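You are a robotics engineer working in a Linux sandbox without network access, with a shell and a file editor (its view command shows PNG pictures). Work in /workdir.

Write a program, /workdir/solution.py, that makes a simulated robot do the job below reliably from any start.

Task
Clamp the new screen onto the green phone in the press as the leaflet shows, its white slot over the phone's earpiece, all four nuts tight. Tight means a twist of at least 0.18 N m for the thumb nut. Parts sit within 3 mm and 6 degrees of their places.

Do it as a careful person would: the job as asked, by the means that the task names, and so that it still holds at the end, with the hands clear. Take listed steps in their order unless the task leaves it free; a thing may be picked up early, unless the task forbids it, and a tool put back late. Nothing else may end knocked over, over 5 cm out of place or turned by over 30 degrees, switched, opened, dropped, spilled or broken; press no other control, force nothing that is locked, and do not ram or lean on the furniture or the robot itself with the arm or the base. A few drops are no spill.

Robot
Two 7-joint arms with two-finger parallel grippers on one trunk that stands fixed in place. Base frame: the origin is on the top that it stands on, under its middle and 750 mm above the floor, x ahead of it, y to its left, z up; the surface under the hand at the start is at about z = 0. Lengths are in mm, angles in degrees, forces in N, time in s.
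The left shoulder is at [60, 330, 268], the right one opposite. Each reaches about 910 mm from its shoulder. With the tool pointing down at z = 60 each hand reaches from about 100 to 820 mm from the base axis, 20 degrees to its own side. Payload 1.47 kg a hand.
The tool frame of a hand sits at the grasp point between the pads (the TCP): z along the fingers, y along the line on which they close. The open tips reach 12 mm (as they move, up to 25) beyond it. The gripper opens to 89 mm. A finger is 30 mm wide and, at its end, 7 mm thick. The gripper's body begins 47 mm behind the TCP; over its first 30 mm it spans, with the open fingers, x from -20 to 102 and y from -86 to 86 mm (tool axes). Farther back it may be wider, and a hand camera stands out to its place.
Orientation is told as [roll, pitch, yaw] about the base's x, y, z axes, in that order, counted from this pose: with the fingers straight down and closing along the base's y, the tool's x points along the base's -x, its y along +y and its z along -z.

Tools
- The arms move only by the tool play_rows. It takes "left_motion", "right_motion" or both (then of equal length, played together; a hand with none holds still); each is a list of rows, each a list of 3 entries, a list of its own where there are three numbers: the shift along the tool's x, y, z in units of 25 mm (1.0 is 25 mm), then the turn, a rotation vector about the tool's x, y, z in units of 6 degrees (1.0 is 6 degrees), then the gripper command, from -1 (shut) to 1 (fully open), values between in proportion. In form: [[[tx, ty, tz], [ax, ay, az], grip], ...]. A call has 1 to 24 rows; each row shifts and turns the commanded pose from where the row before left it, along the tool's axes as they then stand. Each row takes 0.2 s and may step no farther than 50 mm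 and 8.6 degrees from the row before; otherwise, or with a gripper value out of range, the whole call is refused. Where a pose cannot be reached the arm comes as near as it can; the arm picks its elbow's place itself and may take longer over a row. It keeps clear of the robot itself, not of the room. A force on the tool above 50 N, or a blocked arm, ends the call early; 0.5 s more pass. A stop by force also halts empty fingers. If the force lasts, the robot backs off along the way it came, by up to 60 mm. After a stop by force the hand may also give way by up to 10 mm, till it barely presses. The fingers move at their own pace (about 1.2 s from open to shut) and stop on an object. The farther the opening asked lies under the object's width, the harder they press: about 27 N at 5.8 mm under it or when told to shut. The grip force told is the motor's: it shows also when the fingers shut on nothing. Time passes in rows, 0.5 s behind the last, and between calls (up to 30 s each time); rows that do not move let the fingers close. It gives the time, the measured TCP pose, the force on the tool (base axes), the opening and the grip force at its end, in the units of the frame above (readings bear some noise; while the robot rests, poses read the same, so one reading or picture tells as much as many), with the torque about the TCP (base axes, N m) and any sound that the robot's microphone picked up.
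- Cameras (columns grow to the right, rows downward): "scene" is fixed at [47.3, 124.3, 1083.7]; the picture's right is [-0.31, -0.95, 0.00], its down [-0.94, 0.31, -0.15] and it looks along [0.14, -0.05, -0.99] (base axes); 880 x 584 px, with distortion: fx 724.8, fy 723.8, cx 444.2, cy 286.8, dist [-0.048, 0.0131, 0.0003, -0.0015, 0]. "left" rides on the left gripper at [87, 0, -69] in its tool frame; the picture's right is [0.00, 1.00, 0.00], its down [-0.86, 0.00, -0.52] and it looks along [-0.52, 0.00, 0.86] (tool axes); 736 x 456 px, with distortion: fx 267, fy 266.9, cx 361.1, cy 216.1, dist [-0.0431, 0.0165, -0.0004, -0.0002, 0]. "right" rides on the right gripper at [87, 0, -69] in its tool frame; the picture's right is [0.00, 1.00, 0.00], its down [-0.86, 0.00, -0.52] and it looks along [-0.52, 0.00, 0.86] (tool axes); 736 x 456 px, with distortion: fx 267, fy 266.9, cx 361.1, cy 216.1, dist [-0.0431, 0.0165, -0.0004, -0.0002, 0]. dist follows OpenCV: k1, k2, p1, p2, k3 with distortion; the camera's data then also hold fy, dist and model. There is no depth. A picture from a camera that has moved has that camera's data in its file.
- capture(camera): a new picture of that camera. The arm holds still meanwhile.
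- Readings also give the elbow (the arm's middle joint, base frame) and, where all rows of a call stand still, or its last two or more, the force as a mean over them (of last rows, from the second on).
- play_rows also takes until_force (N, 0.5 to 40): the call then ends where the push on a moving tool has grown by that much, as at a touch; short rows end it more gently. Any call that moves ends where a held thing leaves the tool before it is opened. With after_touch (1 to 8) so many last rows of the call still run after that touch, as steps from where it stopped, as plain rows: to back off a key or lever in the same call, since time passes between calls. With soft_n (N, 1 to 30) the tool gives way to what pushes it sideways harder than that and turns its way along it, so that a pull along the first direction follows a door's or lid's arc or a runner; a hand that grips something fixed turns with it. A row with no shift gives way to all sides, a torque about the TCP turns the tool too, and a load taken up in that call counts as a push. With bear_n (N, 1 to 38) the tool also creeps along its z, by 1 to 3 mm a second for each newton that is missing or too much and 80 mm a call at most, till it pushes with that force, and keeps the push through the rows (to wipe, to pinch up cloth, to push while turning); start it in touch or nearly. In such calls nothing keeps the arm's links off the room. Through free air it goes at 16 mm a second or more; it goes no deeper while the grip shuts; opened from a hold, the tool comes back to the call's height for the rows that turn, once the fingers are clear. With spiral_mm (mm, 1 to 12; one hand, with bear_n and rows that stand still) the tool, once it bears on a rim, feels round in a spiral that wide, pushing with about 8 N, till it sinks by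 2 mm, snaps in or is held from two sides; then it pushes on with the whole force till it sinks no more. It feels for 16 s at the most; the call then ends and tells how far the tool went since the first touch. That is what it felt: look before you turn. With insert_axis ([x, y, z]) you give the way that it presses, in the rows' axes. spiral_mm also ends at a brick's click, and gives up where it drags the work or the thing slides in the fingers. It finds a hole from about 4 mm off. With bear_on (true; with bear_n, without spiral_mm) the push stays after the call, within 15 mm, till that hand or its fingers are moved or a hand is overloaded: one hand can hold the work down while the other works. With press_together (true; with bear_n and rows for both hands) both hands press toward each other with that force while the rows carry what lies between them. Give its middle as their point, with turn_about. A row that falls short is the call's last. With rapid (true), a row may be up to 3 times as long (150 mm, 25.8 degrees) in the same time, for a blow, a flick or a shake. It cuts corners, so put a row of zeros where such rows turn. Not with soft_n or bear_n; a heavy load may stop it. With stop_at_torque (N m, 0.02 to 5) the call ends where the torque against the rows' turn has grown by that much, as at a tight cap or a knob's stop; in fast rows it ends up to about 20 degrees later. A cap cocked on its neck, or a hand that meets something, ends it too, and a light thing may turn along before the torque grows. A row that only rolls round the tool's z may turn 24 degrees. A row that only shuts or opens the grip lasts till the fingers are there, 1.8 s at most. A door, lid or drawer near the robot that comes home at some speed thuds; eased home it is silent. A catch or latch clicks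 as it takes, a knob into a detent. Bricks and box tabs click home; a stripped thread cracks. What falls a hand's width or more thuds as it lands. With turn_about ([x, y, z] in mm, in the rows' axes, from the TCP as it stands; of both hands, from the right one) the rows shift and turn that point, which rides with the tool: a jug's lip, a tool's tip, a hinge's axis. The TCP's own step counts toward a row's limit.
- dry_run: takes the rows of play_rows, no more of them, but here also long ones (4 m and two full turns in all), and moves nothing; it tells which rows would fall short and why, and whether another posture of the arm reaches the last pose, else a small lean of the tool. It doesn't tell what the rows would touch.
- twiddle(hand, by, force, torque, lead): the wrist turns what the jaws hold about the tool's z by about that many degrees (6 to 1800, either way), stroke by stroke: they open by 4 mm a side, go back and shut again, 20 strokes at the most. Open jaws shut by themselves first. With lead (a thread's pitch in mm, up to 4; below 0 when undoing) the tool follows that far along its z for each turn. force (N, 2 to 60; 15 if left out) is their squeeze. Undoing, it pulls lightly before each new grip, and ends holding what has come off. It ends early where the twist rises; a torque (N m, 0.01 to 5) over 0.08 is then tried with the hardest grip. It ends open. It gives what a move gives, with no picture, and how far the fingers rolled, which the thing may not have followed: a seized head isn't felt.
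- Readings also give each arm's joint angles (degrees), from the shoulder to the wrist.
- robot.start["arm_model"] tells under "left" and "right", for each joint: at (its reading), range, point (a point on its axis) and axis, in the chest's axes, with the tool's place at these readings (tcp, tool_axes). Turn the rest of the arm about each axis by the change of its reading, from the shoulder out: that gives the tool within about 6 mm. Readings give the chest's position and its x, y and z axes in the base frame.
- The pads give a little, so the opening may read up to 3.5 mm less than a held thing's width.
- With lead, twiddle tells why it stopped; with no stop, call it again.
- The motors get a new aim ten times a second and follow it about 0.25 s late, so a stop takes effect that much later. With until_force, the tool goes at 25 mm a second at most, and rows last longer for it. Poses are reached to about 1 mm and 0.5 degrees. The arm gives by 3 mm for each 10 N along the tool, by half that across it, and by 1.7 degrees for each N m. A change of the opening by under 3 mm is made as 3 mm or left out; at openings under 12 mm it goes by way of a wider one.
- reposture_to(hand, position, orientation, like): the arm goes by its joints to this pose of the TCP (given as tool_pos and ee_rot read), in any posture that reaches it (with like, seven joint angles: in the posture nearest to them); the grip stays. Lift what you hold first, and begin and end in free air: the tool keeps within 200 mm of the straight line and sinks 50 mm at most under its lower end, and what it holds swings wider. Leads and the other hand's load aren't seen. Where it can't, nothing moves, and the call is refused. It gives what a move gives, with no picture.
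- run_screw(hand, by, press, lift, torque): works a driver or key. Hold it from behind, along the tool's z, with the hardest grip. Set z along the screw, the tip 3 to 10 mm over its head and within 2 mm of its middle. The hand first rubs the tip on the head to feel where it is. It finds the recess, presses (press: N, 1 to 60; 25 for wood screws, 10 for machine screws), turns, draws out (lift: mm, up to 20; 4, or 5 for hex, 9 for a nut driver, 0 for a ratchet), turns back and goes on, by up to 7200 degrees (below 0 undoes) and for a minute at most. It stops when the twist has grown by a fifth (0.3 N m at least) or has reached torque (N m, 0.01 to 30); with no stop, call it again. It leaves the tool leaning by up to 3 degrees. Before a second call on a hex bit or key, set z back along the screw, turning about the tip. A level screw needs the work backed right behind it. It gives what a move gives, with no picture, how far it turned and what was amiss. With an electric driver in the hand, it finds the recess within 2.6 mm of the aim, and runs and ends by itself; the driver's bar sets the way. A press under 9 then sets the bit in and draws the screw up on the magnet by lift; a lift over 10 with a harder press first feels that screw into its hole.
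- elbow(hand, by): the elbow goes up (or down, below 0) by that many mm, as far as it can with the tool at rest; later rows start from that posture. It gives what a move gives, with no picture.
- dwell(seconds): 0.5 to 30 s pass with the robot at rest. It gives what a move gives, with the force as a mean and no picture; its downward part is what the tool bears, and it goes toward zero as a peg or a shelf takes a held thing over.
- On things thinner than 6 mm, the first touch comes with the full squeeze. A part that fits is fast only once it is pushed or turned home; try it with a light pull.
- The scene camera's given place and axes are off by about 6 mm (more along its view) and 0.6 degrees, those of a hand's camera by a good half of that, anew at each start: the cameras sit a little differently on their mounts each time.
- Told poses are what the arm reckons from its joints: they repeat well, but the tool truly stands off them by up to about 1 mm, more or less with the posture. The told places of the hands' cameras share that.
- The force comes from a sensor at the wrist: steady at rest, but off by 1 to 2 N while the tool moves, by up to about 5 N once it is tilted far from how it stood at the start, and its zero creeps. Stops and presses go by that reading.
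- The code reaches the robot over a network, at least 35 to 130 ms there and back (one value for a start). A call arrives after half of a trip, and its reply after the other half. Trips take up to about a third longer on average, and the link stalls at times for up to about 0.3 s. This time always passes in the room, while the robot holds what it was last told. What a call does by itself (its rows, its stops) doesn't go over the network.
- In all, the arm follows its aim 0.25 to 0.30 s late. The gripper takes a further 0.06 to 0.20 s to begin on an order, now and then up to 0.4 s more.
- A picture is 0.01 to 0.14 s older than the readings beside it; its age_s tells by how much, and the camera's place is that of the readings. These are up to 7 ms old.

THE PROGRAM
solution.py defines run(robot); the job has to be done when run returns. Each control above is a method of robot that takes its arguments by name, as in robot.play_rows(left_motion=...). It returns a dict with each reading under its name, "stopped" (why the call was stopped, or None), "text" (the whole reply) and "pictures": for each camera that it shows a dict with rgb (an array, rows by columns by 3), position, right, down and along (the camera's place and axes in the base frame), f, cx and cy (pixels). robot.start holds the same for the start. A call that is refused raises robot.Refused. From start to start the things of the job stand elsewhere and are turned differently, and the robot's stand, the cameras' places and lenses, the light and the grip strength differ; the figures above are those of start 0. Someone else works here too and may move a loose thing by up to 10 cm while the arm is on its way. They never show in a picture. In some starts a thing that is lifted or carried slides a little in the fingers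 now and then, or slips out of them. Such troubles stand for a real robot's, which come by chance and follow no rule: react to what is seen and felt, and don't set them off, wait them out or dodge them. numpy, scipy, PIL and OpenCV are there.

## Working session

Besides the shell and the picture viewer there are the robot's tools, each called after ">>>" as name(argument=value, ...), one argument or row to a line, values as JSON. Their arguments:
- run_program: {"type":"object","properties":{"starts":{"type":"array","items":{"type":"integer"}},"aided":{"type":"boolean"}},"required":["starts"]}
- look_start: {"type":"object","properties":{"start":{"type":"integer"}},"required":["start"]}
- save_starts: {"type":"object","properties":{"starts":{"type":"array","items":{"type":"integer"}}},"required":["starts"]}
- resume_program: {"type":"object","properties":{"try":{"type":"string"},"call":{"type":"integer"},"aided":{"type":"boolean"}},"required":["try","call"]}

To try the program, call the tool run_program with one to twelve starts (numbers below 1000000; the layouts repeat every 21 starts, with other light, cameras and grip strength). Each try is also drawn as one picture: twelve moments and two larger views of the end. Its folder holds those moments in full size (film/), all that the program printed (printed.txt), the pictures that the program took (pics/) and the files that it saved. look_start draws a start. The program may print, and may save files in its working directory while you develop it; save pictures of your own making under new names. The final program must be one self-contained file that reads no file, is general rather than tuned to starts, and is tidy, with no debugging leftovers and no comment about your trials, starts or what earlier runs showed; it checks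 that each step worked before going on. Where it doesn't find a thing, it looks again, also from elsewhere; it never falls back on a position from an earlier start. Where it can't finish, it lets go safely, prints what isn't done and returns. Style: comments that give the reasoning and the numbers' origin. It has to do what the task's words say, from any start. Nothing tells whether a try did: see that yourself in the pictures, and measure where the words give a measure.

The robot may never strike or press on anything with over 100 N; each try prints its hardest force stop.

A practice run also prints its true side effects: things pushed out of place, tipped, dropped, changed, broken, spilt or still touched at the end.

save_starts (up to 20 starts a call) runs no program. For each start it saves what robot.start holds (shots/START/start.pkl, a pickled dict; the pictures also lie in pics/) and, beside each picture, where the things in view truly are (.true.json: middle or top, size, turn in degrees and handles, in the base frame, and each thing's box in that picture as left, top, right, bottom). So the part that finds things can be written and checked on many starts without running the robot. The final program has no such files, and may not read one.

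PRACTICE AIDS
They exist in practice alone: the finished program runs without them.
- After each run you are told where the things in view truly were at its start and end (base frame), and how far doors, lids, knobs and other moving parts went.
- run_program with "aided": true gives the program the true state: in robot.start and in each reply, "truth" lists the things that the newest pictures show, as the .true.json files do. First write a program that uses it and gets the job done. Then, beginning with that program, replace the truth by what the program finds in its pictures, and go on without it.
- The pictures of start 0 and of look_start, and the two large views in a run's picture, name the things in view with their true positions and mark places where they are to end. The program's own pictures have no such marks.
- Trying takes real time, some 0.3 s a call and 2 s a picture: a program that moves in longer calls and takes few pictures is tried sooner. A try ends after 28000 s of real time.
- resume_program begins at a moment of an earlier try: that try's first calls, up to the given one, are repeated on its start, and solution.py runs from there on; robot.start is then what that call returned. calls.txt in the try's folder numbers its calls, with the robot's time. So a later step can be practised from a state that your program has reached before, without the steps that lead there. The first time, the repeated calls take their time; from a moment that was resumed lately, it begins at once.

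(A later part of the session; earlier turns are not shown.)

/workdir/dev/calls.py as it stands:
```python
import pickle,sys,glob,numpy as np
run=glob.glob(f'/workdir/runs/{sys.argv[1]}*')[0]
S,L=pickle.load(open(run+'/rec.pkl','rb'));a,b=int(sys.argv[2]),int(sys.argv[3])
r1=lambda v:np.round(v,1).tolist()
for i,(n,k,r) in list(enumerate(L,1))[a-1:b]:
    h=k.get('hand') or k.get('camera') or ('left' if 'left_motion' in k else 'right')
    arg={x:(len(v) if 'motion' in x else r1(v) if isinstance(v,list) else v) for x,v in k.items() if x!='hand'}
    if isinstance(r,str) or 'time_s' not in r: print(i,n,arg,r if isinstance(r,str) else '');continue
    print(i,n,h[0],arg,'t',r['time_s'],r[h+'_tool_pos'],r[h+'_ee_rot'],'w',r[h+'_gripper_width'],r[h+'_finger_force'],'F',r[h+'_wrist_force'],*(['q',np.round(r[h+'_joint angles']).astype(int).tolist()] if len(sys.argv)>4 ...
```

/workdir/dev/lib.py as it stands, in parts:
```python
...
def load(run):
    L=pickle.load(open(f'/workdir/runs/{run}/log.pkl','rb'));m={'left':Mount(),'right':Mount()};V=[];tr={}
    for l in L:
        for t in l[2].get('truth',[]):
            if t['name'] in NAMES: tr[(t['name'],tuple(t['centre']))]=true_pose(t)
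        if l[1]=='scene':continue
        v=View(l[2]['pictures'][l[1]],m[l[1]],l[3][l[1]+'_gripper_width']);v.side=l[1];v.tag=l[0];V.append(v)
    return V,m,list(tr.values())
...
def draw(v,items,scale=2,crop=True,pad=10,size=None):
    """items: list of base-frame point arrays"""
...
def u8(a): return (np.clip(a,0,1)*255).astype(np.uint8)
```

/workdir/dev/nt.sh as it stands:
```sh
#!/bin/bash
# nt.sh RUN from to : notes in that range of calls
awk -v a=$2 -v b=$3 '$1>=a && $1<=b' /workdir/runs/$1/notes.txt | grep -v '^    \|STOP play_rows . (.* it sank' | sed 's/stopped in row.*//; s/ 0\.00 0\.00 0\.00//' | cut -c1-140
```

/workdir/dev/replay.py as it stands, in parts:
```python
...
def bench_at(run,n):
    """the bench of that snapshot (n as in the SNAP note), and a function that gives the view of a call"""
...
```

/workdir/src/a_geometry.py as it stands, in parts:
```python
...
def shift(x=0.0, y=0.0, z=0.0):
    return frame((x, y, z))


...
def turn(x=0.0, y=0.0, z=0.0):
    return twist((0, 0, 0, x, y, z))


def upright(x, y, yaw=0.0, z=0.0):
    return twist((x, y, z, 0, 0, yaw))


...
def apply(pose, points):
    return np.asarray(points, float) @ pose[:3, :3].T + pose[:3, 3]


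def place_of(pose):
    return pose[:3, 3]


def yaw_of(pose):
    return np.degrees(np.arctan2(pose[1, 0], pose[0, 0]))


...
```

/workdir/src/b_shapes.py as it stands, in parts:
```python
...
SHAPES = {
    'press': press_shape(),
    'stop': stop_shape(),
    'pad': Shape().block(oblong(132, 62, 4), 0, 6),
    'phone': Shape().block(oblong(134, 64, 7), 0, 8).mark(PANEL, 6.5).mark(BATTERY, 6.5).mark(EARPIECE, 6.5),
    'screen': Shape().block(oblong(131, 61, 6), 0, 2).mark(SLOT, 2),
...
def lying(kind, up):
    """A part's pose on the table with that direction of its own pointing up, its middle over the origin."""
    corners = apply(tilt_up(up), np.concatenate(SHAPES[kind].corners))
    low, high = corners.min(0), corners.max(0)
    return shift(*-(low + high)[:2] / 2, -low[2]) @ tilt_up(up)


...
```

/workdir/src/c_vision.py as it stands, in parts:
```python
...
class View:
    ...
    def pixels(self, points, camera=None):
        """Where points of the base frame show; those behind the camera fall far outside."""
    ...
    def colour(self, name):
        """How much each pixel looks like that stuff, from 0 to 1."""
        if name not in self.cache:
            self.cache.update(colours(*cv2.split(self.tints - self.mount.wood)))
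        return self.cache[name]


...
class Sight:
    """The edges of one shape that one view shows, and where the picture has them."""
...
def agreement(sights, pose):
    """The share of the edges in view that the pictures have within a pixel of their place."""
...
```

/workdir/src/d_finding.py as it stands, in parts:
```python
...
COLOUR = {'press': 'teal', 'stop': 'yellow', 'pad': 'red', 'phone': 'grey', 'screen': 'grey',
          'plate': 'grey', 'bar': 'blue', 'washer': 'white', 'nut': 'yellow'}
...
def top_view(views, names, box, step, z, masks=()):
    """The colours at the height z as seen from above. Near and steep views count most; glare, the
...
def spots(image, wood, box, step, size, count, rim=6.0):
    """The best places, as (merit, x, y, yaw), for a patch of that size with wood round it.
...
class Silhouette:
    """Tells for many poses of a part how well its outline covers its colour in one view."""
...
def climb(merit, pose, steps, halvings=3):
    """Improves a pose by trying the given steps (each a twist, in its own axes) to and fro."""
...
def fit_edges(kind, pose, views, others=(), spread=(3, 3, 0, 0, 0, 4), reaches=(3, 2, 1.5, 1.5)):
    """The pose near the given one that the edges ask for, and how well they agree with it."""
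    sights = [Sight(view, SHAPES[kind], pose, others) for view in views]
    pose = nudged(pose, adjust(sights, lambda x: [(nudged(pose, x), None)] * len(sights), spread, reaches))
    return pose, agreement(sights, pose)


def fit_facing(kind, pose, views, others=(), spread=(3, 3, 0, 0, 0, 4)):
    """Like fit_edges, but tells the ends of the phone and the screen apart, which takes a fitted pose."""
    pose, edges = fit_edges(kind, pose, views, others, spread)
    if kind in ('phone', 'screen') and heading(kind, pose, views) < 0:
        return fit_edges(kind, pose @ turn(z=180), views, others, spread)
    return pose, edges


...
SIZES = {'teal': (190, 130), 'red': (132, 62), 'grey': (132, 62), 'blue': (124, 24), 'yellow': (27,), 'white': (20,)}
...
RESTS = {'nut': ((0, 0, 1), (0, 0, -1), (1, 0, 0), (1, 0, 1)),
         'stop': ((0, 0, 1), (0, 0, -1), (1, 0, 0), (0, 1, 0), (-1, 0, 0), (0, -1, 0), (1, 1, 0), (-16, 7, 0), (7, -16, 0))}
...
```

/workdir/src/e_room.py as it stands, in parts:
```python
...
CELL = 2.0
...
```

```bash
cd /workdir; cat dev/tr.py dev/pics.py; python3 dev/calls.py 032_start138 56 68 | cut -c1-250; python3 dev/tr.py 032_start138 stop 54 76 | cut -c1-200
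```

```text
# tr.py RUN_startS name [a b] : changes of the truth for things of that name
import pickle,sys
S,L=pickle.load(open(f'/workdir/runs/{sys.argv[1]}/rec.pkl','rb'));a,b=(map(int,sys.argv[3:5]) if len(sys.argv)>3 else (0,10**9))
last=None
for i,(n,k,r) in enumerate(L,1):
    if a<=i<=b and isinstance(r,dict) and 'truth' in r:
        t=sorted(([round(x) for x in t['centre']],t['yaw'],t.get('tilt')) for t in r['truth'] if sys.argv[2] in t['name'])
        if t!=last: print(i,' '.join('(%d,%d,%d y%.0f t%s)'%(*c,y,tl) for c,y,tl in t))
        last=t
# pics.py RUN half call call ... : crops round the fingertips of those captures -> /tmp/v.png
from replay import *
R=Replay(sys.argv[1]);h=int(sys.argv[2]);ims=[]
for n in map(int,sys.argv[3:]):
    while R.log[n-1][0]!='capture': n+=1
    c=R.log[n-1][1]['camera'];im=R.pic(n,c)[...,::-1]
    if h: im=np.pad(im,((200,200),(200,200),(0,0)))[200+230-h:200+230+h,200+361-h:200+361+h];im=cv2.resize(im,(400,400),interpolation=cv2.INTER_CUBIC)
    im=np.ascontiguousarray(im);cv2.putText(im,str(n),(5,20),0,.7,(0,255,0),2);ims.append(im)
w=4 if h else 2
while len(ims)%w: ims.append(ims[0]*0)
cv2.imwrite('/tmp/v.png',np.vstack([np.hstack(ims[i:i+w]) for i in range(0,len(ims),w)]))
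56 play_rows l {'left_motion': 2} t 113.2 [146.8, 20.5, 55.2] [-0.1, 0.0, -165.6] w 43.6 0.0 F [0.4, 1.0, 0.5] 
57 capture {'camera': 'left'} 
58 play_rows l {'left_motion': 6, 'until_force': 6} t 115.1 [147.1, 21.2, 31.3] [-0.1, 0.0, -165.1] w 43.6 0.1 F [0.3, 0.4, 0.2] 
59 play_rows l {'left_motion': 1} t 117.0 [147.1, 21.1, 31.3] [-0.1, 0.0, -165.1] w 32.0 27.4 F [0.1, 0.2, 0.5] 
60 capture {'camera': 'left'} 
61 play_rows l {'left_motion': 11} t 119.9 [218.3, -149.9, 103.4] [0.1, -0.4, 174.6] w 32.0 28.1 F [0.2, 0.1, 0.1] 
62 capture {'camera': 'left'} 
63 play_rows l {'left_motion': 1, 'until_force': 12} t 120.8 [218.4, -149.8, 105.8] [0.2, -0.4, 174.6] w 32.0 27.4 F [0.1, 0.0, 0.0] 
64 play_rows l {'left_motion': 7} t 123.1 [326.9, -111.2, 61.6] [-0.2, -2.8, 179.9] w 32.0 26.7 F [-0.1, 0.1, 0.0] 
65 play_rows l {'left_motion': 12, 'until_force': 4} t 126.0 [326.3, -111.4, 36.4] [-0.2, -2.8, 179.9] w 32.0 27.2 F [0.1, 0.1, 0.5] stopped in row 11 (left hand): the force on the tool changed by as muc
66 play_rows l {'left_motion': 1} t 127.2 [326.6, -110.5, 36.4] [-0.2, -2.8, 179.9] w 41.9 0.3 F [0.1, 0.0, 0.5] 
67 play_rows l {'left_motion': 3} t 128.5 [330.0, -110.8, 111.8] [-0.2, -2.7, 179.9] w 41.9 0.1 F [0.2, 0.1, 0.4] 
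68 play_rows l {'left_motion': 1} t 130.5 [329.7, -110.9, 111.6] [-0.2, -2.8, 179.9] w 88.8 0.1 F [0.2, 0.0, 0.1] 
54 (142,21,10 y-75 t0) (184,-262,10 y-96 t0) (202,6,10 y-114 t0) (242,-351,10 y-24 t0)
61 (184,-262,10 y-96 t0) (202,6,10 y-114 t0) (212,-149,77 y-95 t4) (242,-351,10 y-24 t0)
63 (184,-262,10 y-96 t0) (202,6,10 y-114 t0) (213,-149,79 y-95 t4) (242,-351,10 y-24 t0)
64 (184,-262,10 y-96 t0) (202,6,10 y-114 t0) (242,-351,10 y-24 t0) (320,-111,35 y-90 t1)
65 (184,-262,10 y-96 t0) (202,6,10 y-114 t0) (242,-351,10 y-24 t0) (319,-111,10 y-90 t1)
66 (184,-262,10 y-96 t0) (202,6,10 y-114 t0) (242,-351,10 y-24 t0) (319,-110,10 y-89 t0)
```

```bash
cd /workdir/dev; export OMP_NUM_THREADS=1; cat > t20.py <<'E'
from replay import *
b,view,R=bench_at('032_start138',67)
caps=[i for i in range(68,76) if R.log[i-1][0]=='capture'];print(caps)
V=[view(i) for i in caps]
T=upright(319,-110,-89)@shift(8,8)
others=b.others()
print(fit_edges('stop',T,V,others))
ims=[]
for v in V:
    s=Sight(v,SHAPES['stop'],T,others);print(s.share,len(s.points),agreement([s],T))
    ims.append(draw(v,[apply(T,s.points)],4,size=380))
    uv=v.pixels(place_of(T)).astype(int);m=u8(v.colour('yellow'))[max(uv[1]-70,0):uv[1]+70,max(uv[0]-70,0):uv[0]+70]
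    ims.append(cv2.resize(np.dstack([m]*3),(380,380)))
ims=[np.pad(i,((0,380-i.shape[0]),(0,380-i.shape[1]),(0,0))) for i in ims]
cv2.imwrite('/tmp/v.png',np.vstack([np.hstack(ims[0::2]),np.hstack(ims[1::2])])[...,::-1])
E
python3 t20.py
```

```text
[70, 72, 74]
(array([[   0.01,    1.  ,    0.  ,  327.93],
       [  -1.  ,    0.01,    0.  , -117.9 ],
       [   0.  ,    0.  ,    1.  ,    0.  ],
       [   0.  ,    0.  ,    0.  ,    1.  ]]), np.float64(0.8179551122194514))
1.0 141 0.7446808510638298
1.0 130 0.5846153846153846
1.0 130 0.38461538461538464
```

View /tmp/v.png

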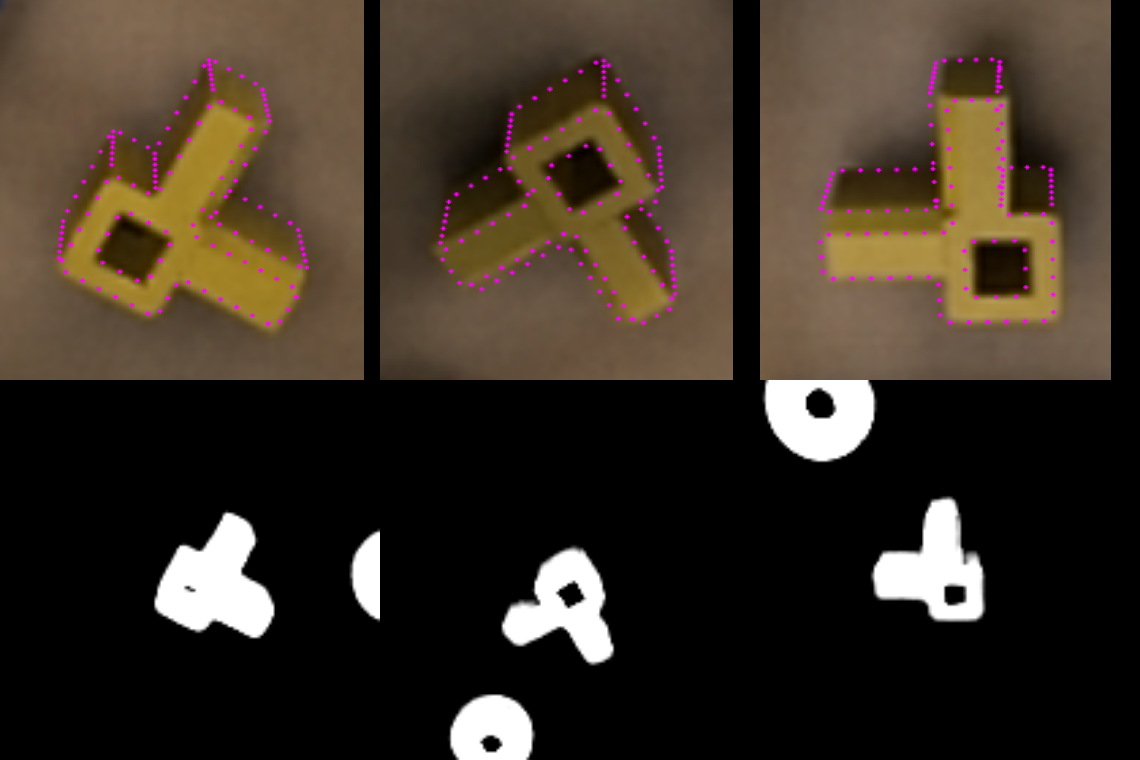

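```bash
cd /workdir/dev; export OMP_NUM_THREADS=1; cat > t21.py <<'E'
from replay import *
b,view,R=bench_at('032_start138',67)
V=[view(i) for i in (70,72,74)]
T=upright(327.9,-117.9,-89.4)
others=b.others();alike=[p.thing for p in b.parts if COLOUR[p.kind]=='yellow']
box=np.array([157,497,-288,52.]);name='yellow';kind='stop'
top = top_view(V, [name], box, CELL, 9.5, alike)[name]
S=spots(top, 1 - top, box, CELL, SIZES[name], 5);print(S)
_,x,y,_=S[0];place=upright(x,y)
outlines = [Silhouette(v, kind, place, alike, 30) for v in V]
merit=lambda p:sum(o.merit(p) for o in outlines)
print('true',merit(T),[o.step for o in outlines])
steps=np.diag((3, 3, 3, 8, 8, 8))
for up in RESTS['stop']:
    rest=lying(kind,up)
    ma=lambda p:merit(p@rest)
    for seed in sorted((place @ turn(z=yaw) for yaw in range(0, 360, 20)), key=ma)[-2:]:
        v,s=climb(ma,seed,steps[[0,1,5]]);print(up,round(yaw_of(seed)),round(ma(seed),2),round(v,2),place_of(s@rest),round(yaw_of(s)),round(fit_facing(kind,s@rest,V,others)[1],2))
E
python3 t21.py
```

```text
[(np.float32(0.6119791), np.float64(325.0), np.float64(-116.0), 0)]
true 2.214893542509545 [np.float64(0.9976277184085436), np.float64(0.9631795288362489), np.float64(1.0386850331237643)]
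(0, 0, 1) 40 1.09 1.6 [ 324.52 -103.58    0.  ] 26 0.32
(0, 0, 1) 20 1.13 1.59 [ 324.35 -104.24    0.  ] 26 0.31
(0, 0, -1) -120 1.02 1.63 [ 313.9  -114.57   19.  ] -114 0.37
(0, 0, -1) 120 1.12 1.61 [ 323.88 -103.41   19.  ] 118 0.33
(1, 0, 0) 60 0.96 1.16 [ 324.33 -101.07   24.  ] 46 0.29
(1, 0, 0) 40 0.97 1.15 [ 323.92 -101.31   24.  ] 46 0.28
(0, 1, 0) 160 0.93 1.17 [ 310.94 -114.68   24.  ] 138 0.25
(0, 1, 0) 140 0.97 1.16 [ 311.23 -114.13   24.  ] 136 0.24
(-1, 0, 0) 60 1.17 1.35 [ 311.23 -119.92    8.  ] 66 0.32
(-1, 0, 0) 40 1.21 1.35 [ 311.22 -114.03    8.  ] 44 0.26
(0, -1, 0) 120 1.17 1.36 [ 326.06 -101.25    8.  ] 128 0.27
(0, -1, 0) 140 1.2 1.36 [ 320.32 -101.38    8.  ] 148 0.29
(1, 1, 0) 180 1.08 1.26 [ 315.53 -115.47   22.63] 162 0.28
(1, 1, 0) 0 1.08 1.25 [ 331.98 -107.09   22.63] -20 0.25
(-16, 7, 0) -100 1.09 1.28 [ 331.89 -108.62   10.54] -88 0.37
(-16, 7, 0) -120 1.12 1.25 [ 335.52 -113.49   10.54] -122 0.29
(7, -16, 0) -60 1.1 1.29 [ 325.22 -125.71   10.54] -44 0.37
(7, -16, 0) -80 1.1 1.25 [ 318.51 -121.93   10.54] -88 0.34
```

```bash
cd /workdir; dev/nt.sh 032_start146 355 410; python3 dev/calls.py 032_start146 360 368 | cut -c1-200;  python3 dev/tr.py 032_start146 screen 340 420
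```

```text
357 press [-0.05 -0.18 -0.08] -0.12 0.81
357 placed [0.21 -0.30 -0.02 -0.06 0.02 -0.03] 0.86
357 follow [0.22 -0.30 -0.02] 0.86 2.6
357 SNAP 349
357 PLAN screen left [349 382 12.0] 0 1.1 0.00 0.00 [-11.2 -7.1 1.0 165 0.33 22 -100]
360 follow [-0.30 0.38 -0.03] 0.97 3.9
363 follow [-0.04 -0.45 0.05] 0.89 3.6
365 grip -7.8 [0.10 -0.10 6.4]
367 SETBACK the fingers did not get hold of the screen
367 SNAP 359
375 sightings [0.89 354 383 12.0 0.00] [0.68 349 206 26 0.00] [0.43 351 249 14.0 0.00]
375 REFOUND screen [354 383 12.0] 0.00 None 0.89 [[[354 383 13.0] 0 12.0]]
375 SNAP 367
375 PLAN screen left [354 383 12.0] 0 3.1 0.00 0.00 [-8.4 -6.4 -2.0 164 -0.57 22 81]
379 follow [0.40 0.11 0.01] 0.99 3.7
382 follow [0.03 0.46 -0.15] 0.92 3.4
384 STOP play_rows 1 (left hand): the held thing left the tool; the commanded pose is now the measured one
384 grip -6.7 [-0.30 0.00 -0.40]
386 SETBACK the fingers did not get hold of the screen
386 SNAP 378
394 sightings [0.90 337 383 12.0 0.00] [0.65 349 206 26 0.00] [0.41 349 248 12.0 0.00]
394 REFOUND screen [337 383 12.0] 0.00 None 0.90 [[[337 383 13.0] 0 12.0]]
394 SNAP 386
394 PLAN screen left [337 383 12.0] 0 1.2 0.00 0.00 [-11.8 -9.2 1.1 167 0.47 22 -100]
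398 follow [-0.43 -0.00 -0.06] 0.92 3.7
401 follow [-0.05 -0.06 0.03] 0.85 3.6
403 grip -0.20 [0.20 -0.50 1.1]
404 follow [-0.07 -0.18 0.07] 0.71 3.5
406 held [0.29 0.02 0.13 -0.05 0.38 -0.06] 0.84
406 press [0.27 0.25 0.17] -0.27 0.77
408 held [0.33 0.01 0.24 -0.18 0.32 0.00] 0.82
408 press [-0.10 -0.34 -0.09] -0.20 0.72
410 down [0.27 -0.15 4.2] [0.20 0.20 -0.90] False
360 capture {'camera': 'left'} 
361 dry_run {'left_motion': 22} 
362 play_rows l {'left_motion': 2} t 572.1 [349.5, 381.7, 56.5] [0.1, -0.2, 90.9] w 73.5 0.0 F [0.4, -0.1, -0.3] 
363 capture {'camera': 'left'} 
364 play_rows l {'left_motion': 7, 'until_force': 6} t 574.2 [349.2, 381.8, 32.3] [-0.1, 0.3, 90.9] w 73.5 0.1 F [0.4, -0.1, -0.2] 
365 play_rows l {'left_motion': 1} t 575.6 [351.3, 382.1, 36.5] [-0.4, 0.2, 90.9] w 53.2 1.5 F [0.1, -0.1, 6.4] 
366 play_rows l {'left_motion': 1} t 577.2 [351.3, 382.1, 36.8] [-0.3, 0.2, 90.9] w 70.9 0.1 F [0.3, 0.0, -0.3] 
367 play_rows l {'left_motion': 3} t 578.4 [348.5, 381.8, 107.7] [-0.4, 0.1, 90.9] w 70.9 0.1 F [0.3, 0.3, -0.6] 
368 play_rows l {'left_motion': 1} t 580.0 [348.7, 381.8, 107.4] [-0.3, 0.2, 90.9] w 88.7 0.1 F [0.5, 0.2, -0.3] 
340 (288,494,4 y0 t0) (350,382,13 y-89 t0)
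349 (348,206,75 y-3 t0) (350,382,13 y-89 t0)
351 (349,206,41 y-3 t0) (350,382,13 y-89 t0)
353 (349,206,38 y-3 t0) (350,382,13 y-89 t0)
354 (349,206,24 y-3 t0) (350,382,13 y-89 t0)
365 (349,206,24 y-3 t0) (354,383,13 y-89 t0)
384 (342,383,18 y-90 t28) (349,206,24 y-3 t0)
385 (337,383,13 y-88 t1) (349,206,24 y-3 t0)
386 (337,383,13 y-88 t0) (349,206,24 y-3 t0)
403 (338,383,14 y-88 t0) (349,206,24 y-3 t0)
405 (348,205,75 y-3 t1) (349,206,24 y-3 t0)
407 (349,206,24 y-3 t0) (350,205,39 y-3 t0)
409 (349,206,24 y-3 t0) (349,206,36 y-3 t0)
410 (349,206,24 y-3 t0) (350,206,31 y-3 t0)
411 (349,206,24 y-3 t0) (349,206,27 y-3 t0)
418 (349,206,24 y-3 t0) (350,205,27 y-3 t0)
419 (349,206,24 y-3 t0) (350,206,27 y-3 t0)
420 (349,206,27 y-3 t0) (350,206,24 y-3 t0)
```

```bash
cd /workdir/dev; python3 pics.py 032_start146 0 360 363 370 372; cd ..; python3 dev/calls.py 032_start146 383 386 | cut -c1-200; python3 dev/calls.py 032_start146 402 404 | cut -c1-200
```

```text
383 play_rows l {'left_motion': 7, 'until_force': 6} t 596.6 [354.3, 383.0, 33.0] [0.3, -0.3, -89.5] w 72.8 0.0 F [0.3, 0.0, -0.1] 
384 play_rows l {'left_motion': 1} t 598.3 [353.9, 383.2, 32.3] [0.2, -0.1, -89.5] w 54.3 1.1 F [-0.3, 0.0, -0.4] stopped in row 1 (left hand): the held thing left the tool; the comman
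385 play_rows l {'left_motion': 1} t 599.5 [354.0, 383.2, 32.6] [0.2, -0.1, -89.5] w 71.2 0.0 F [0.2, -0.1, -0.2] 
386 play_rows l {'left_motion': 3} t 600.7 [353.5, 383.3, 107.6] [0.4, 0.0, -89.5] w 71.2 0.0 F [-0.1, 0.1, -0.3] 
402 play_rows l {'left_motion': 6, 'until_force': 6} t 625.4 [336.9, 382.5, 32.1] [-0.2, -0.2, 91.6] w 72.8 0.1 F [0.3, -0.2, -0.4] 
403 play_rows l {'left_motion': 1} t 627.4 [337.1, 382.5, 32.6] [-0.3, -0.1, 91.5] w 60.8 26.5 F [0.2, -0.5, 1.1] 
404 capture {'camera': 'left'} 
```

View /tmp/v.png

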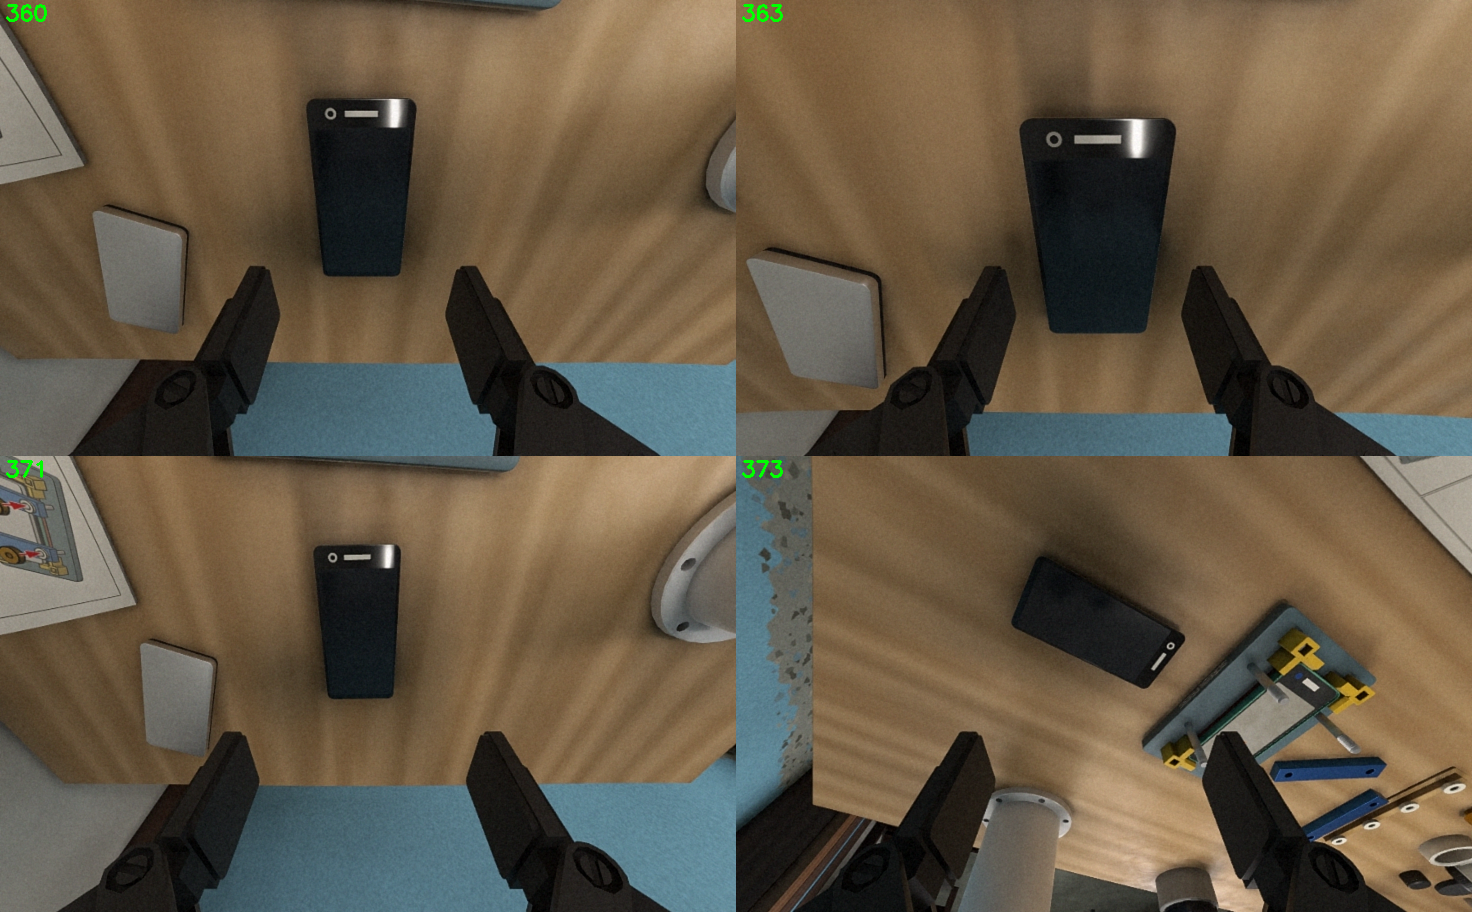

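```bash
cd /workdir; grep -h "touch\|rubbed\|settled" runs/032_start146/notes.txt; grep -n "TIPS\b" -r bak/028* | head; cd dev; cat > t22.py <<'E'
from replay import *
import re
for d in sorted(glob.glob('/workdir/runs/0[1-3]*')):
    if not os.path.exists(d+'/rec.pkl'): continue
    S,L=pickle.load(open(d+'/rec.pkl','rb'))
    for i in range(1,len(L)):
        n,k,r=L[i]
        if n=='play_rows' and isinstance(r,dict):
            s='left' if 'left_motion' in k else 'right';m=k[s+'_motion']
            if len(m)==1 and abs((m[0][2]+1)*44.5-53)<.3:
                p=next(l[2] for l in L[i-1::-1] if isinstance(l[2],dict) and s+'_tool_pos' in l[2])
                if 28<p[s+'_tool_pos'][2]<36: print(os.path.basename(d),s,p[s+'_tool_pos'],p[s+'_ee_rot'][:2],r[s+'_tool_pos'][2],r[s+'_gripper_width'],r[s+'_wrist_force'][2])
E
python3 t22.py
```

```text
418 touch 0.80
419 rubbed 0.60
420 rubbed 0.80
422 settled [0.66 0.35 0.71 0.09 -0.23 -0.13] 0.85 3.8
bak/028/g_plans.py:10:TIPS = {'stop': 4.0, 'pad': 1.5, 'phone': 1.5, 'screen': -1.5, 'plate': 2.0, 'bar': 2.5, 'washer': -1.5, 'nut': 4.0}
bak/028/g_plans.py:67:    floor = max(lowest_point(kind, pose) + min(TIPS[kind], 1.5), 0.7)
bak/028/g_plans.py:69:    depths = ((height / 2 - TIPS[kind], 0), (0, 1.5))[:1 + (height > 6)]
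bak/028/k_job.py:44:    tools = np.array([nut.pose @ upright(0, 0, yaw, TIPS['nut'] + 1.5) @ DOWN @ shift(z=-tip_reach(WIDTH['nut'])) for yaw in ROUND])
021_start0 left [354.5, 378.9, 31.6] [0.0, -0.1] 31.8 60.8 -0.2
022_start3 left [354.2, 579.6, 31.2] [0.1, -0.1] 31.2 60.8 0.4
025_start105 left [354.3, 378.8, 31.2] [-0.3, -0.1] 31.3 60.7 0.4
025_start106 left [353.2, 582.3, 31.0] [0.2, -0.3] 31.1 60.8 0.4
025_start116 right [352.9, 278.9, 31.5] [0.1, 0.1] 31.7 60.8 0.4
025_start121 left [353.3, 480.8, 31.7] [-0.1, -0.1] 32.1 60.8 0.8
027_start131 left [353.9, 578.3, 31.0] [0.2, 0.0] 31.3 60.7 -0.3
027_start132 right [354.7, 279.6, 31.7] [0.0, -0.1] 31.8 60.9 0.4
027_start133 left [354.4, 580.0, 31.4] [-0.3, 0.1] 31.6 60.8 -0.2
027_start134 left [353.8, 481.2, 30.2] [0.3, -0.3] 30.4 60.8 0.0
027_start136 left [352.4, 526.6, 31.5] [-0.1, 0.2] 31.5 60.8 0.3
027_start138 left [353.8, 180.3, 31.5] [0.0, 0.0] 31.5 60.7 0.5
027_start139 left [354.3, 482.0, 30.8] [0.0, -0.1] 30.9 60.7 0.6
027_start140 left [360.9, 479.6, 31.5] [-0.4, 0.0] 31.9 60.8 0.8
027_start143 left [304.6, 428.7, 31.3] [0.1, -0.3] 31.5 60.7 0.5
027_start144 left [302.3, 583.3, 30.9] [0.1, -0.3] 31.0 60.8 -0.2
032_start146 left [349.2, 381.8, 32.3] [-0.1, 0.3] 36.5 53.2 6.4
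032_start146 left [354.3, 383.0, 33.0] [0.3, -0.3] 32.3 54.3 -0.4
032_start146 left [336.9, 382.5, 32.1] [-0.2, -0.2] 32.6 60.8 1.1
```

```bash
cd /workdir; dev/nt.sh 032_start146 1 240 | grep -v "follow\|press \[\|held \[\|grip \|down \[\|spiral"; python3 dev/calls.py 032_start146 84 110 | cut -c1-230
```

```text
23 FOUND 19
39 SNAP 39
39 PLAN stop right [182 137 0.00] 0 0.26 0.00 0.00 [76 23 0.01 124 -0.01 34 -131]
60 placed [-0.04 -0.37 -0.11 -0.10 0.19 0.41] 0.89
60 SNAP 60
60 PLAN stop right [120 132 0.00] 1 0.76 0.00 0.00 [84 18.8 -0.01 130 -0.00 31 12.1]
80 placed [0.02 0.19 -0.31 -0.06 -0.41 -0.56] 0.93
80 SNAP 80
80 PLAN stop right [169 294 0.00] None 2.1 15.0 15.0 [73 40 3.9 96 17.9 39 100]
83 REFUSED reposture_to it found no way there; nothing moved
86 REFUSED reposture_to it found no way there; nothing moved
90 REFUSED reposture_to it found no way there; nothing moved
95 REFUSED reposture_to it found no way there; nothing moved
96 SETBACK there is no free way for the right hand
96 SNAP 92
96 PLAN stop right [169 294 0.00] None 4.2 15.0 15.0 [73 40 3.7 96 18.1 39 100]
97 REFUSED reposture_to it found no way there; nothing moved
99 REFUSED reposture_to it found no way there; nothing moved
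103 REFUSED reposture_to it found no way there; nothing moved
108 REFUSED reposture_to it found no way there; nothing moved
109 SETBACK there is no free way for the right hand
109 SNAP 101
109 PLAN stop left [169 294 0.00] None 4.3 30 30 [33 -17.0 -3.9 173 -6.5 54 -3.0]
126 SNAP 118
126 PLAN stop right [242 124 0.00] 2 1.0 0.00 0.00 [68 21 0.02 126 -0.02 33 -143]
151 placed [-0.21 -0.03 -0.47 0.24 -0.50 0.04] 0.95
151 SNAP 143
151 PLAN stop left [146 342 0.00] None 8.4 45 45 [-89 -38 99 158 33 73 145]
169 SNAP 161
169 PLAN stop right [407 109 0.00] 3 2.4 0.00 0.00 [51 31 0.54 109 -0.43 40 87]
184 SETBACK the right hand did not get where it should (
184 SNAP 176
191 sightings [0.51 564 159 24 90] [0.40 395 86 19.0 -0.00] [0.09 276 252 14.6 0.00]
197 sightings [0.39 408 105 10.5 90] [0.18 276 252 14.7 0.00]
218 sightings [0.53 397 85 19.0 -0.00] [0.13 276 250 14.6 0.00]
224 sightings [0.49 567 45 21 81] [0.40 397 86 0.00 0.00] [0.16 276 252 14.4 0.00]
231 sightings [0.46 411 89 19.0 -0.00] [0.25 276 252 13.3 0.00]
231 REFOUND stop [411 89 19.0] 180 None 0.46 [[[404 88 10.0] 0 0.00]]
231 SNAP 223
231 PLAN stop left [411 89 19.0] None 3.4 15.0 61 [40 20 -1.9 125 -6.4 49 -16.7]
236 SETBACK the stop is not where it was
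236 SNAP 228
84 play_rows r {'right_motion': 10} t 140.9 [205.8, 267.1, 113.7] [-1.1, -13.7, 145.7] w 44.8 0.0 F [-0.2, 0.1, 0.3] 
85 play_rows r {'right_motion': 2} t 141.7 [205.5, 266.9, 114.1] [-1.1, -13.7, 145.7] w 44.8 0.1 F [-0.4, 0.0, 0.3] 
86 reposture_to {'position': [184.3, 272.0, 111.1], 'orientation': [0.0, -14.9, 142.3], 'like': [72.0, 31.1, 2.8, 96.6, 16.8, 47.9, 101.1]} it found no way there; nothing moved
87 play_rows r {'right_motion': 10} t 144.4 [205.5, 266.9, 114.1] [-1.1, -13.7, 145.7] w 44.8 0.1 F [-0.3, 0.1, 0.2] 
88 reposture_to r {'position': [278.8, -69.6, 341.1], 'orientation': [-1.1, -13.7, 145.7], 'like': [76.8, -30.1, -27.5, 124.2, 0.4, 82.6, 86.9]} t 146.5 [278.8, -69.6, 341.0] [-1.0, -13.7, 145.7] w 44.8 0.2 F [-0.7, -0.1, 0.1] 
89 reposture_to r {'position': [278.8, -69.6, 341.1], 'orientation': [0.0, -14.9, 142.3], 'like': [53.0, -25.8, -10.3, 123.7, 10.4, 84.1, 80.1]} t 147.8 [278.4, -69.2, 341.0] [0.0, -15.0, 142.4] w 44.8 0.1 F [-0.3, 0.0, 0.4] 
90 reposture_to {'position': [184.3, 272.0, 111.1], 'orientation': [0.0, -14.9, 142.3], 'like': [72.0, 31.1, 2.8, 96.5, 16.8, 48.0, 101.1]} it found no way there; nothing moved
91 play_rows r {'right_motion': 15} t 151.2 [206.5, 250.5, 139.1] [-0.2, -14.4, 142.7] w 44.8 0.1 F [0.2, 0.2, 0.8] 
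92 play_rows r {'right_motion': 3} t 152.1 [206.8, 250.2, 140.6] [-0.2, -14.4, 142.6] w 44.8 0.1 F [-0.3, 0.0, 0.1] 
93 reposture_to r {'position': [278.8, -69.6, 341.1], 'orientation': [-0.2, -14.4, 142.7], 'like': [44.5, -25.5, -3.4, 123.7, 12.8, 84.6, 77.2]} t 154.0 [278.6, -70.0, 341.2] [-0.4, -14.4, 142.6] w 44.8 0.1 F [-0.3, 0.2, 0.2] 
94 reposture_to r {'position': [278.8, -69.6, 341.1], 'orientation': [0.0, -14.9, 142.3], 'like': [53.0, -25.8, -10.3, 123.7, 10.4, 84.1, 80.1]} t 154.9 [278.6, -69.6, 341.2] [0.0, -14.8, 142.5] w 44.8 0.1 F [-0.6, 0.3, 0.6] 
95 reposture_to {'position': [184.3, 272.0, 241.1], 'orientation': [0.0, -14.9, 142.3], 'like': [72.5, 23.6, 1.3, 86.1, 14.8, 65.5, 105.8]} it found no way there; nothing moved
96 play_rows r {'right_motion': 10} t 157.7 [204.6, 247.8, 256.4] [-0.1, -14.4, 142.5] w 44.8 0.0 F [0.1, 0.3, 0.1] 
97 reposture_to {'position': [187.5, 269.6, 111.1], 'orientation': [0.0, -14.9, 142.3], 'like': [71.7, 30.8, 2.7, 96.9, 17.0, 47.9, 100.7]} it found no way there; nothing moved
98 play_rows r {'right_motion': 10} t 159.3 [204.8, 247.7, 256.5] [-0.1, -14.4, 142.5] w 44.8 0.1 F [-0.2, 0.4, 0.2] 
99 reposture_to {'position': [187.5, 269.6, 111.1], 'orientation': [0.0, -14.9, 142.3], 'like': [71.7, 30.8, 2.7, 96.9, 17.0, 47.9, 100.7]} it found no way there; nothing moved
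100 play_rows r {'right_motion': 10} t 160.2 [204.8, 247.7, 256.5] [-0.1, -14.4, 142.5] w 44.8 0.0 F [0.0, 0.2, 0.3] 
101 reposture_to r {'position': [278.8, -69.6, 341.1], 'orientation': [-0.1, -14.4, 142.5], 'like': [44.1, -25.4, -3.2, 123.6, 12.9, 84.7, 77.3]} t 162.0 [279.0, -69.8, 340.4] [-0.1, -14.4, 142.3] w 44.8 0.1 F [-0.1, 0.2, 0.3] 
102 reposture_to r {'position': [278.8, -69.6, 341.1], 'orientation': [0.0, -14.9, 142.3], 'like': [53.1, -25.8, -10.4, 123.7, 10.4, 84.1, 80.1]} t 162.9 [278.8, -69.4, 340.6] [0.2, -15.1, 142.3] w 44.8 0.1 F [-0.3, -0.2, 0.3] 
103 reposture_to {'position': [187.5, 269.6, 111.1], 'orientation': [0.0, -14.9, 142.3], 'like': [71.7, 30.8, 2.7, 96.9, 17.0, 47.9, 100.7]} it found no way there; nothing moved
104 play_rows r {'right_motion': 14} t 166.2 [205.6, 252.7, 133.9] [-0.2, -14.4, 142.4] w 44.8 0.0 F [-0.5, -0.1, 0.1] 
105 play_rows r {'right_motion': 3} t 167.0 [205.8, 252.4, 135.4] [-0.3, -14.5, 142.4] w 44.8 0.1 F [-0.1, -0.1, 0.3] 
106 reposture_to r {'position': [278.8, -69.6, 341.1], 'orientation': [-0.2, -14.4, 142.4], 'like': [47.5, -25.7, -5.8, 123.8, 11.8, 84.2, 78.5]} t 168.8 [279.2, -69.6, 341.7] [-0.2, -14.3, 142.2] w 44.8 0.1 F [-0.2, -0.1, 0.7] 
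107 reposture_to r {'position': [278.8, -69.6, 341.1], 'orientation': [0.0, -14.9, 142.3], 'like': [53.1, -25.8, -10.4, 123.7, 10.4, 84.1, 80.1]} t 169.7 [279.2, -69.7, 341.3] [-0.2, -14.7, 142.3] w 44.8 0.0 F [-0.2, -0.2, 0.0] 
108 reposture_to {'position': [187.5, 269.6, 241.1], 'orientation': [0.0, -14.9, 142.3], 'like': [72.3, 23.3, 1.2, 86.5, 14.9, 65.4, 105.3]} it found no way there; nothing moved
109 play_rows r {'right_motion': 10} t 172.5 [205.1, 246.0, 255.7] [0.0, -14.7, 142.3] w 44.8 0.0 F [-0.5, 0.2, 0.0] 
110 reposture_to r {'position': [576.0, -228.8, 303.2], 'orientation': [-5.6, -3.8, 134.7], 'like': [5.1, 7.2, 3.5, 96.9, 6.2, 73.8, 52.4]} t 175.4 [575.5, -229.3, 303.3] [-5.8, -3.7, 135.0] w 44.8 0.0 F [0.0, 0.4, 0.2] 
```

```bash
cd /workdir; dev/nt.sh 032_start146 151 186;  python3 dev/calls.py 032_start146 160 184 | cut -c1-200; python3 dev/tr.py 032_start146 stop 150 190 | cut -c1-150
```

```text
151 press [0.37 -0.09 -0.08] 0.08 0.78
151 placed [-0.21 -0.03 -0.47 0.24 -0.50 0.04] 0.95
151 SNAP 143
151 PLAN stop left [146 342 0.00] None 8.4 45 45 [-89 -38 99 158 33 73 145]
159 follow [-0.48 -0.22 -0.15] 0.85 0
162 follow [0.00 0.11 0.09] 0.84 0
164 grip 0.10 [0.50 0.10 -0.20]
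166 down [-0.26 -0.93 10.0] [0.50 0.20 -0.50] True
169 follow [-0.13 -0.04 -5.8] 0.34 0
169 SNAP 161
169 PLAN stop right [407 109 0.00] 3 2.4 0.00 0.00 [51 31 0.54 109 -0.43 40 87]
178 follow [-2.1 -0.65 3.2] 0.31 0
181 follow [-0.70 0.71 1.0] 0.31 0
184 SETBACK the right hand did not get where it should (
184 SNAP 176
160 dry_run {'left_motion': 20} 
161 play_rows l {'left_motion': 2} t 245.4 [201.1, 342.4, 47.9] [0.1, 44.6, -3.5] w 20.7 0.0 F [0.9, 0.0, -0.4] 
162 capture {'camera': 'left'} 
163 play_rows l {'left_motion': 7, 'until_force': 6} t 247.4 [184.2, 343.9, 30.5] [0.1, 44.7, -4.0] w 20.7 0.0 F [0.5, 0.3, -0.4] 
164 play_rows l {'left_motion': 1} t 248.6 [184.2, 343.9, 30.5] [0.1, 44.7, -4.0] w 9.1 26.7 F [0.5, 0.1, -0.2] 
165 play_rows l {'left_motion': 18} t 252.8 [392.5, 76.0, 59.2] [0.1, 44.8, -119.8] w 9.7 26.8 F [0.1, 0.3, -0.2] 
166 play_rows l {'left_motion': 10, 'until_force': 4} t 255.1 [392.1, 73.8, 41.0] [0.1, 44.8, -119.7] w 9.1 27.0 F [0.5, 0.2, -0.5] stopped in row 9 (left hand): the force on the tool changed by as mu
167 play_rows l {'left_motion': 1} t 256.1 [392.0, 74.7, 41.2] [0.1, 44.8, -119.7] w 18.8 0.0 F [0.1, 0.5, -0.5] 
168 play_rows l {'left_motion': 3} t 257.3 [365.3, 28.4, 94.8] [0.2, 44.7, -119.7] w 18.8 0.1 F [0.3, 0.2, -0.6] 
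169 capture {'camera': 'left'} 
170 play_rows l {'left_motion': 1} t 258.5 [365.0, 29.1, 110.7] [0.1, 44.7, -119.7] w 18.8 0.0 F [0.3, 0.2, -0.6] 
171 reposture_to l {'position': [509.1, 319.0, 356.1], 'orientation': [-3.7, 22.2, -122.3], 'like': [-56.5, -23.1, 56.9, 111.8, -1.6, 72.2, 58.5]} t 261.2 [509.4, 318.3, 356.4] [-3.6, 22.3, -122.5] w 
172 reposture_to l {'position': [319.6, 699.6, 340.9], 'orientation': [0.1, 0.0, -125.0], 'like': [-54.9, -5.2, -0.0, 104.3, -0.0, 80.8, 0.1]} t 264.0 [320.4, 698.9, 340.9] [0.2, 0.1, -124.9] w 18.8 0
173 play_rows r {'right_motion': 1} t 265.4 [320.9, -699.9, 341.2] [0.0, -0.1, 124.9] w 44.8 0.1 F [-0.4, 0.4, 0.6] 
174 reposture_to r {'position': [256.5, -608.0, 341.3], 'orientation': [0.0, -0.3, 124.9], 'like': [-54.4, -26.7, -0.4, 124.0, -0.1, 82.9, 0.3]} t 266.6 [256.3, -607.7, 341.1] [-0.1, 0.0, 124.9] w 44.
175 reposture_to r {'position': [400.7, -343.8, 341.9], 'orientation': [0.0, -0.1, 134.5], 'like': [-2.0, -26.8, -0.3, 124.0, -0.1, 82.8, 43.2]} t 268.4 [400.7, -343.3, 342.1] [0.0, -0.2, 134.4] w 44.
176 reposture_to r {'position': [279.5, -69.2, 341.3], 'orientation': [0.0, -0.1, 144.2], 'like': [49.7, -26.9, 0.2, 124.2, 0.1, 82.7, 85.7]} t 270.3 [279.2, -68.8, 341.7] [0.0, -0.2, 144.3] w 44.8 0.
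177 reposture_to r {'position': [406.1, 100.7, 111.3], 'orientation': [0.0, -0.1, 144.2], 'like': [50.7, 23.1, 0.6, 106.8, -0.3, 50.1, 87.2]} t 272.1 [406.2, 100.7, 111.0] [0.1, -0.3, 144.3] w 44.8 0.
178 capture {'camera': 'right'} 
179 dry_run {'right_motion': 20} 
180 play_rows r {'right_motion': 2} t 273.5 [405.0, 97.3, 59.8] [-0.2, 0.2, 147.5] w 44.8 0.0 F [-0.4, -0.1, -0.2] 
181 capture {'camera': 'right'} 
182 play_rows r {'right_motion': 7, 'until_force': 6} t 275.7 [405.4, 98.2, 42.7] [-0.1, 0.2, 148.1] w 42.8 0.1 F [-0.4, 0.1, 1.2] stopped in row 7 (right hand): the force on the tool changed by as mu
183 play_rows r {'right_motion': 1} t 276.5 [405.3, 98.2, 42.7] [-0.1, 0.2, 148.1] w 42.8 0.1 F [0.1, -0.1, 1.6] 
184 play_rows r {'right_motion': 3} t 277.7 [404.4, 98.0, 117.0] [-0.2, 0.2, 148.1] w 42.8 0.0 F [0.1, 0.1, 0.0] 
150 (155,350,10 y176 t0) (280,178,24 y177 t0) (415,171,24 y-94 t0) (418,235,24 y-3 t0)
164 (155,350,10 y177 t0) (280,178,24 y177 t0) (415,171,24 y-94 t0) (418,235,24 y-3 t0)
165 (280,178,24 y177 t0) (412,95,33 y48 t24) (415,171,24 y-94 t0) (418,235,24 y-3 t0)
166 (280,178,24 y177 t0) (411,95,16 y54 t16) (415,171,24 y-94 t0) (418,235,24 y-3 t0)
167 (280,178,24 y177 t0) (404,88,10 y58 t0) (415,171,24 y-94 t0) (418,235,24 y-3 t0)
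182 (280,178,24 y177 t0) (405,89,10 y58 t0) (415,171,24 y-94 t0) (418,235,24 y-3 t0)
184 (280,178,24 y177 t0) (404,88,10 y58 t0) (415,171,24 y-94 t0) (418,235,24 y-3 t0)
```

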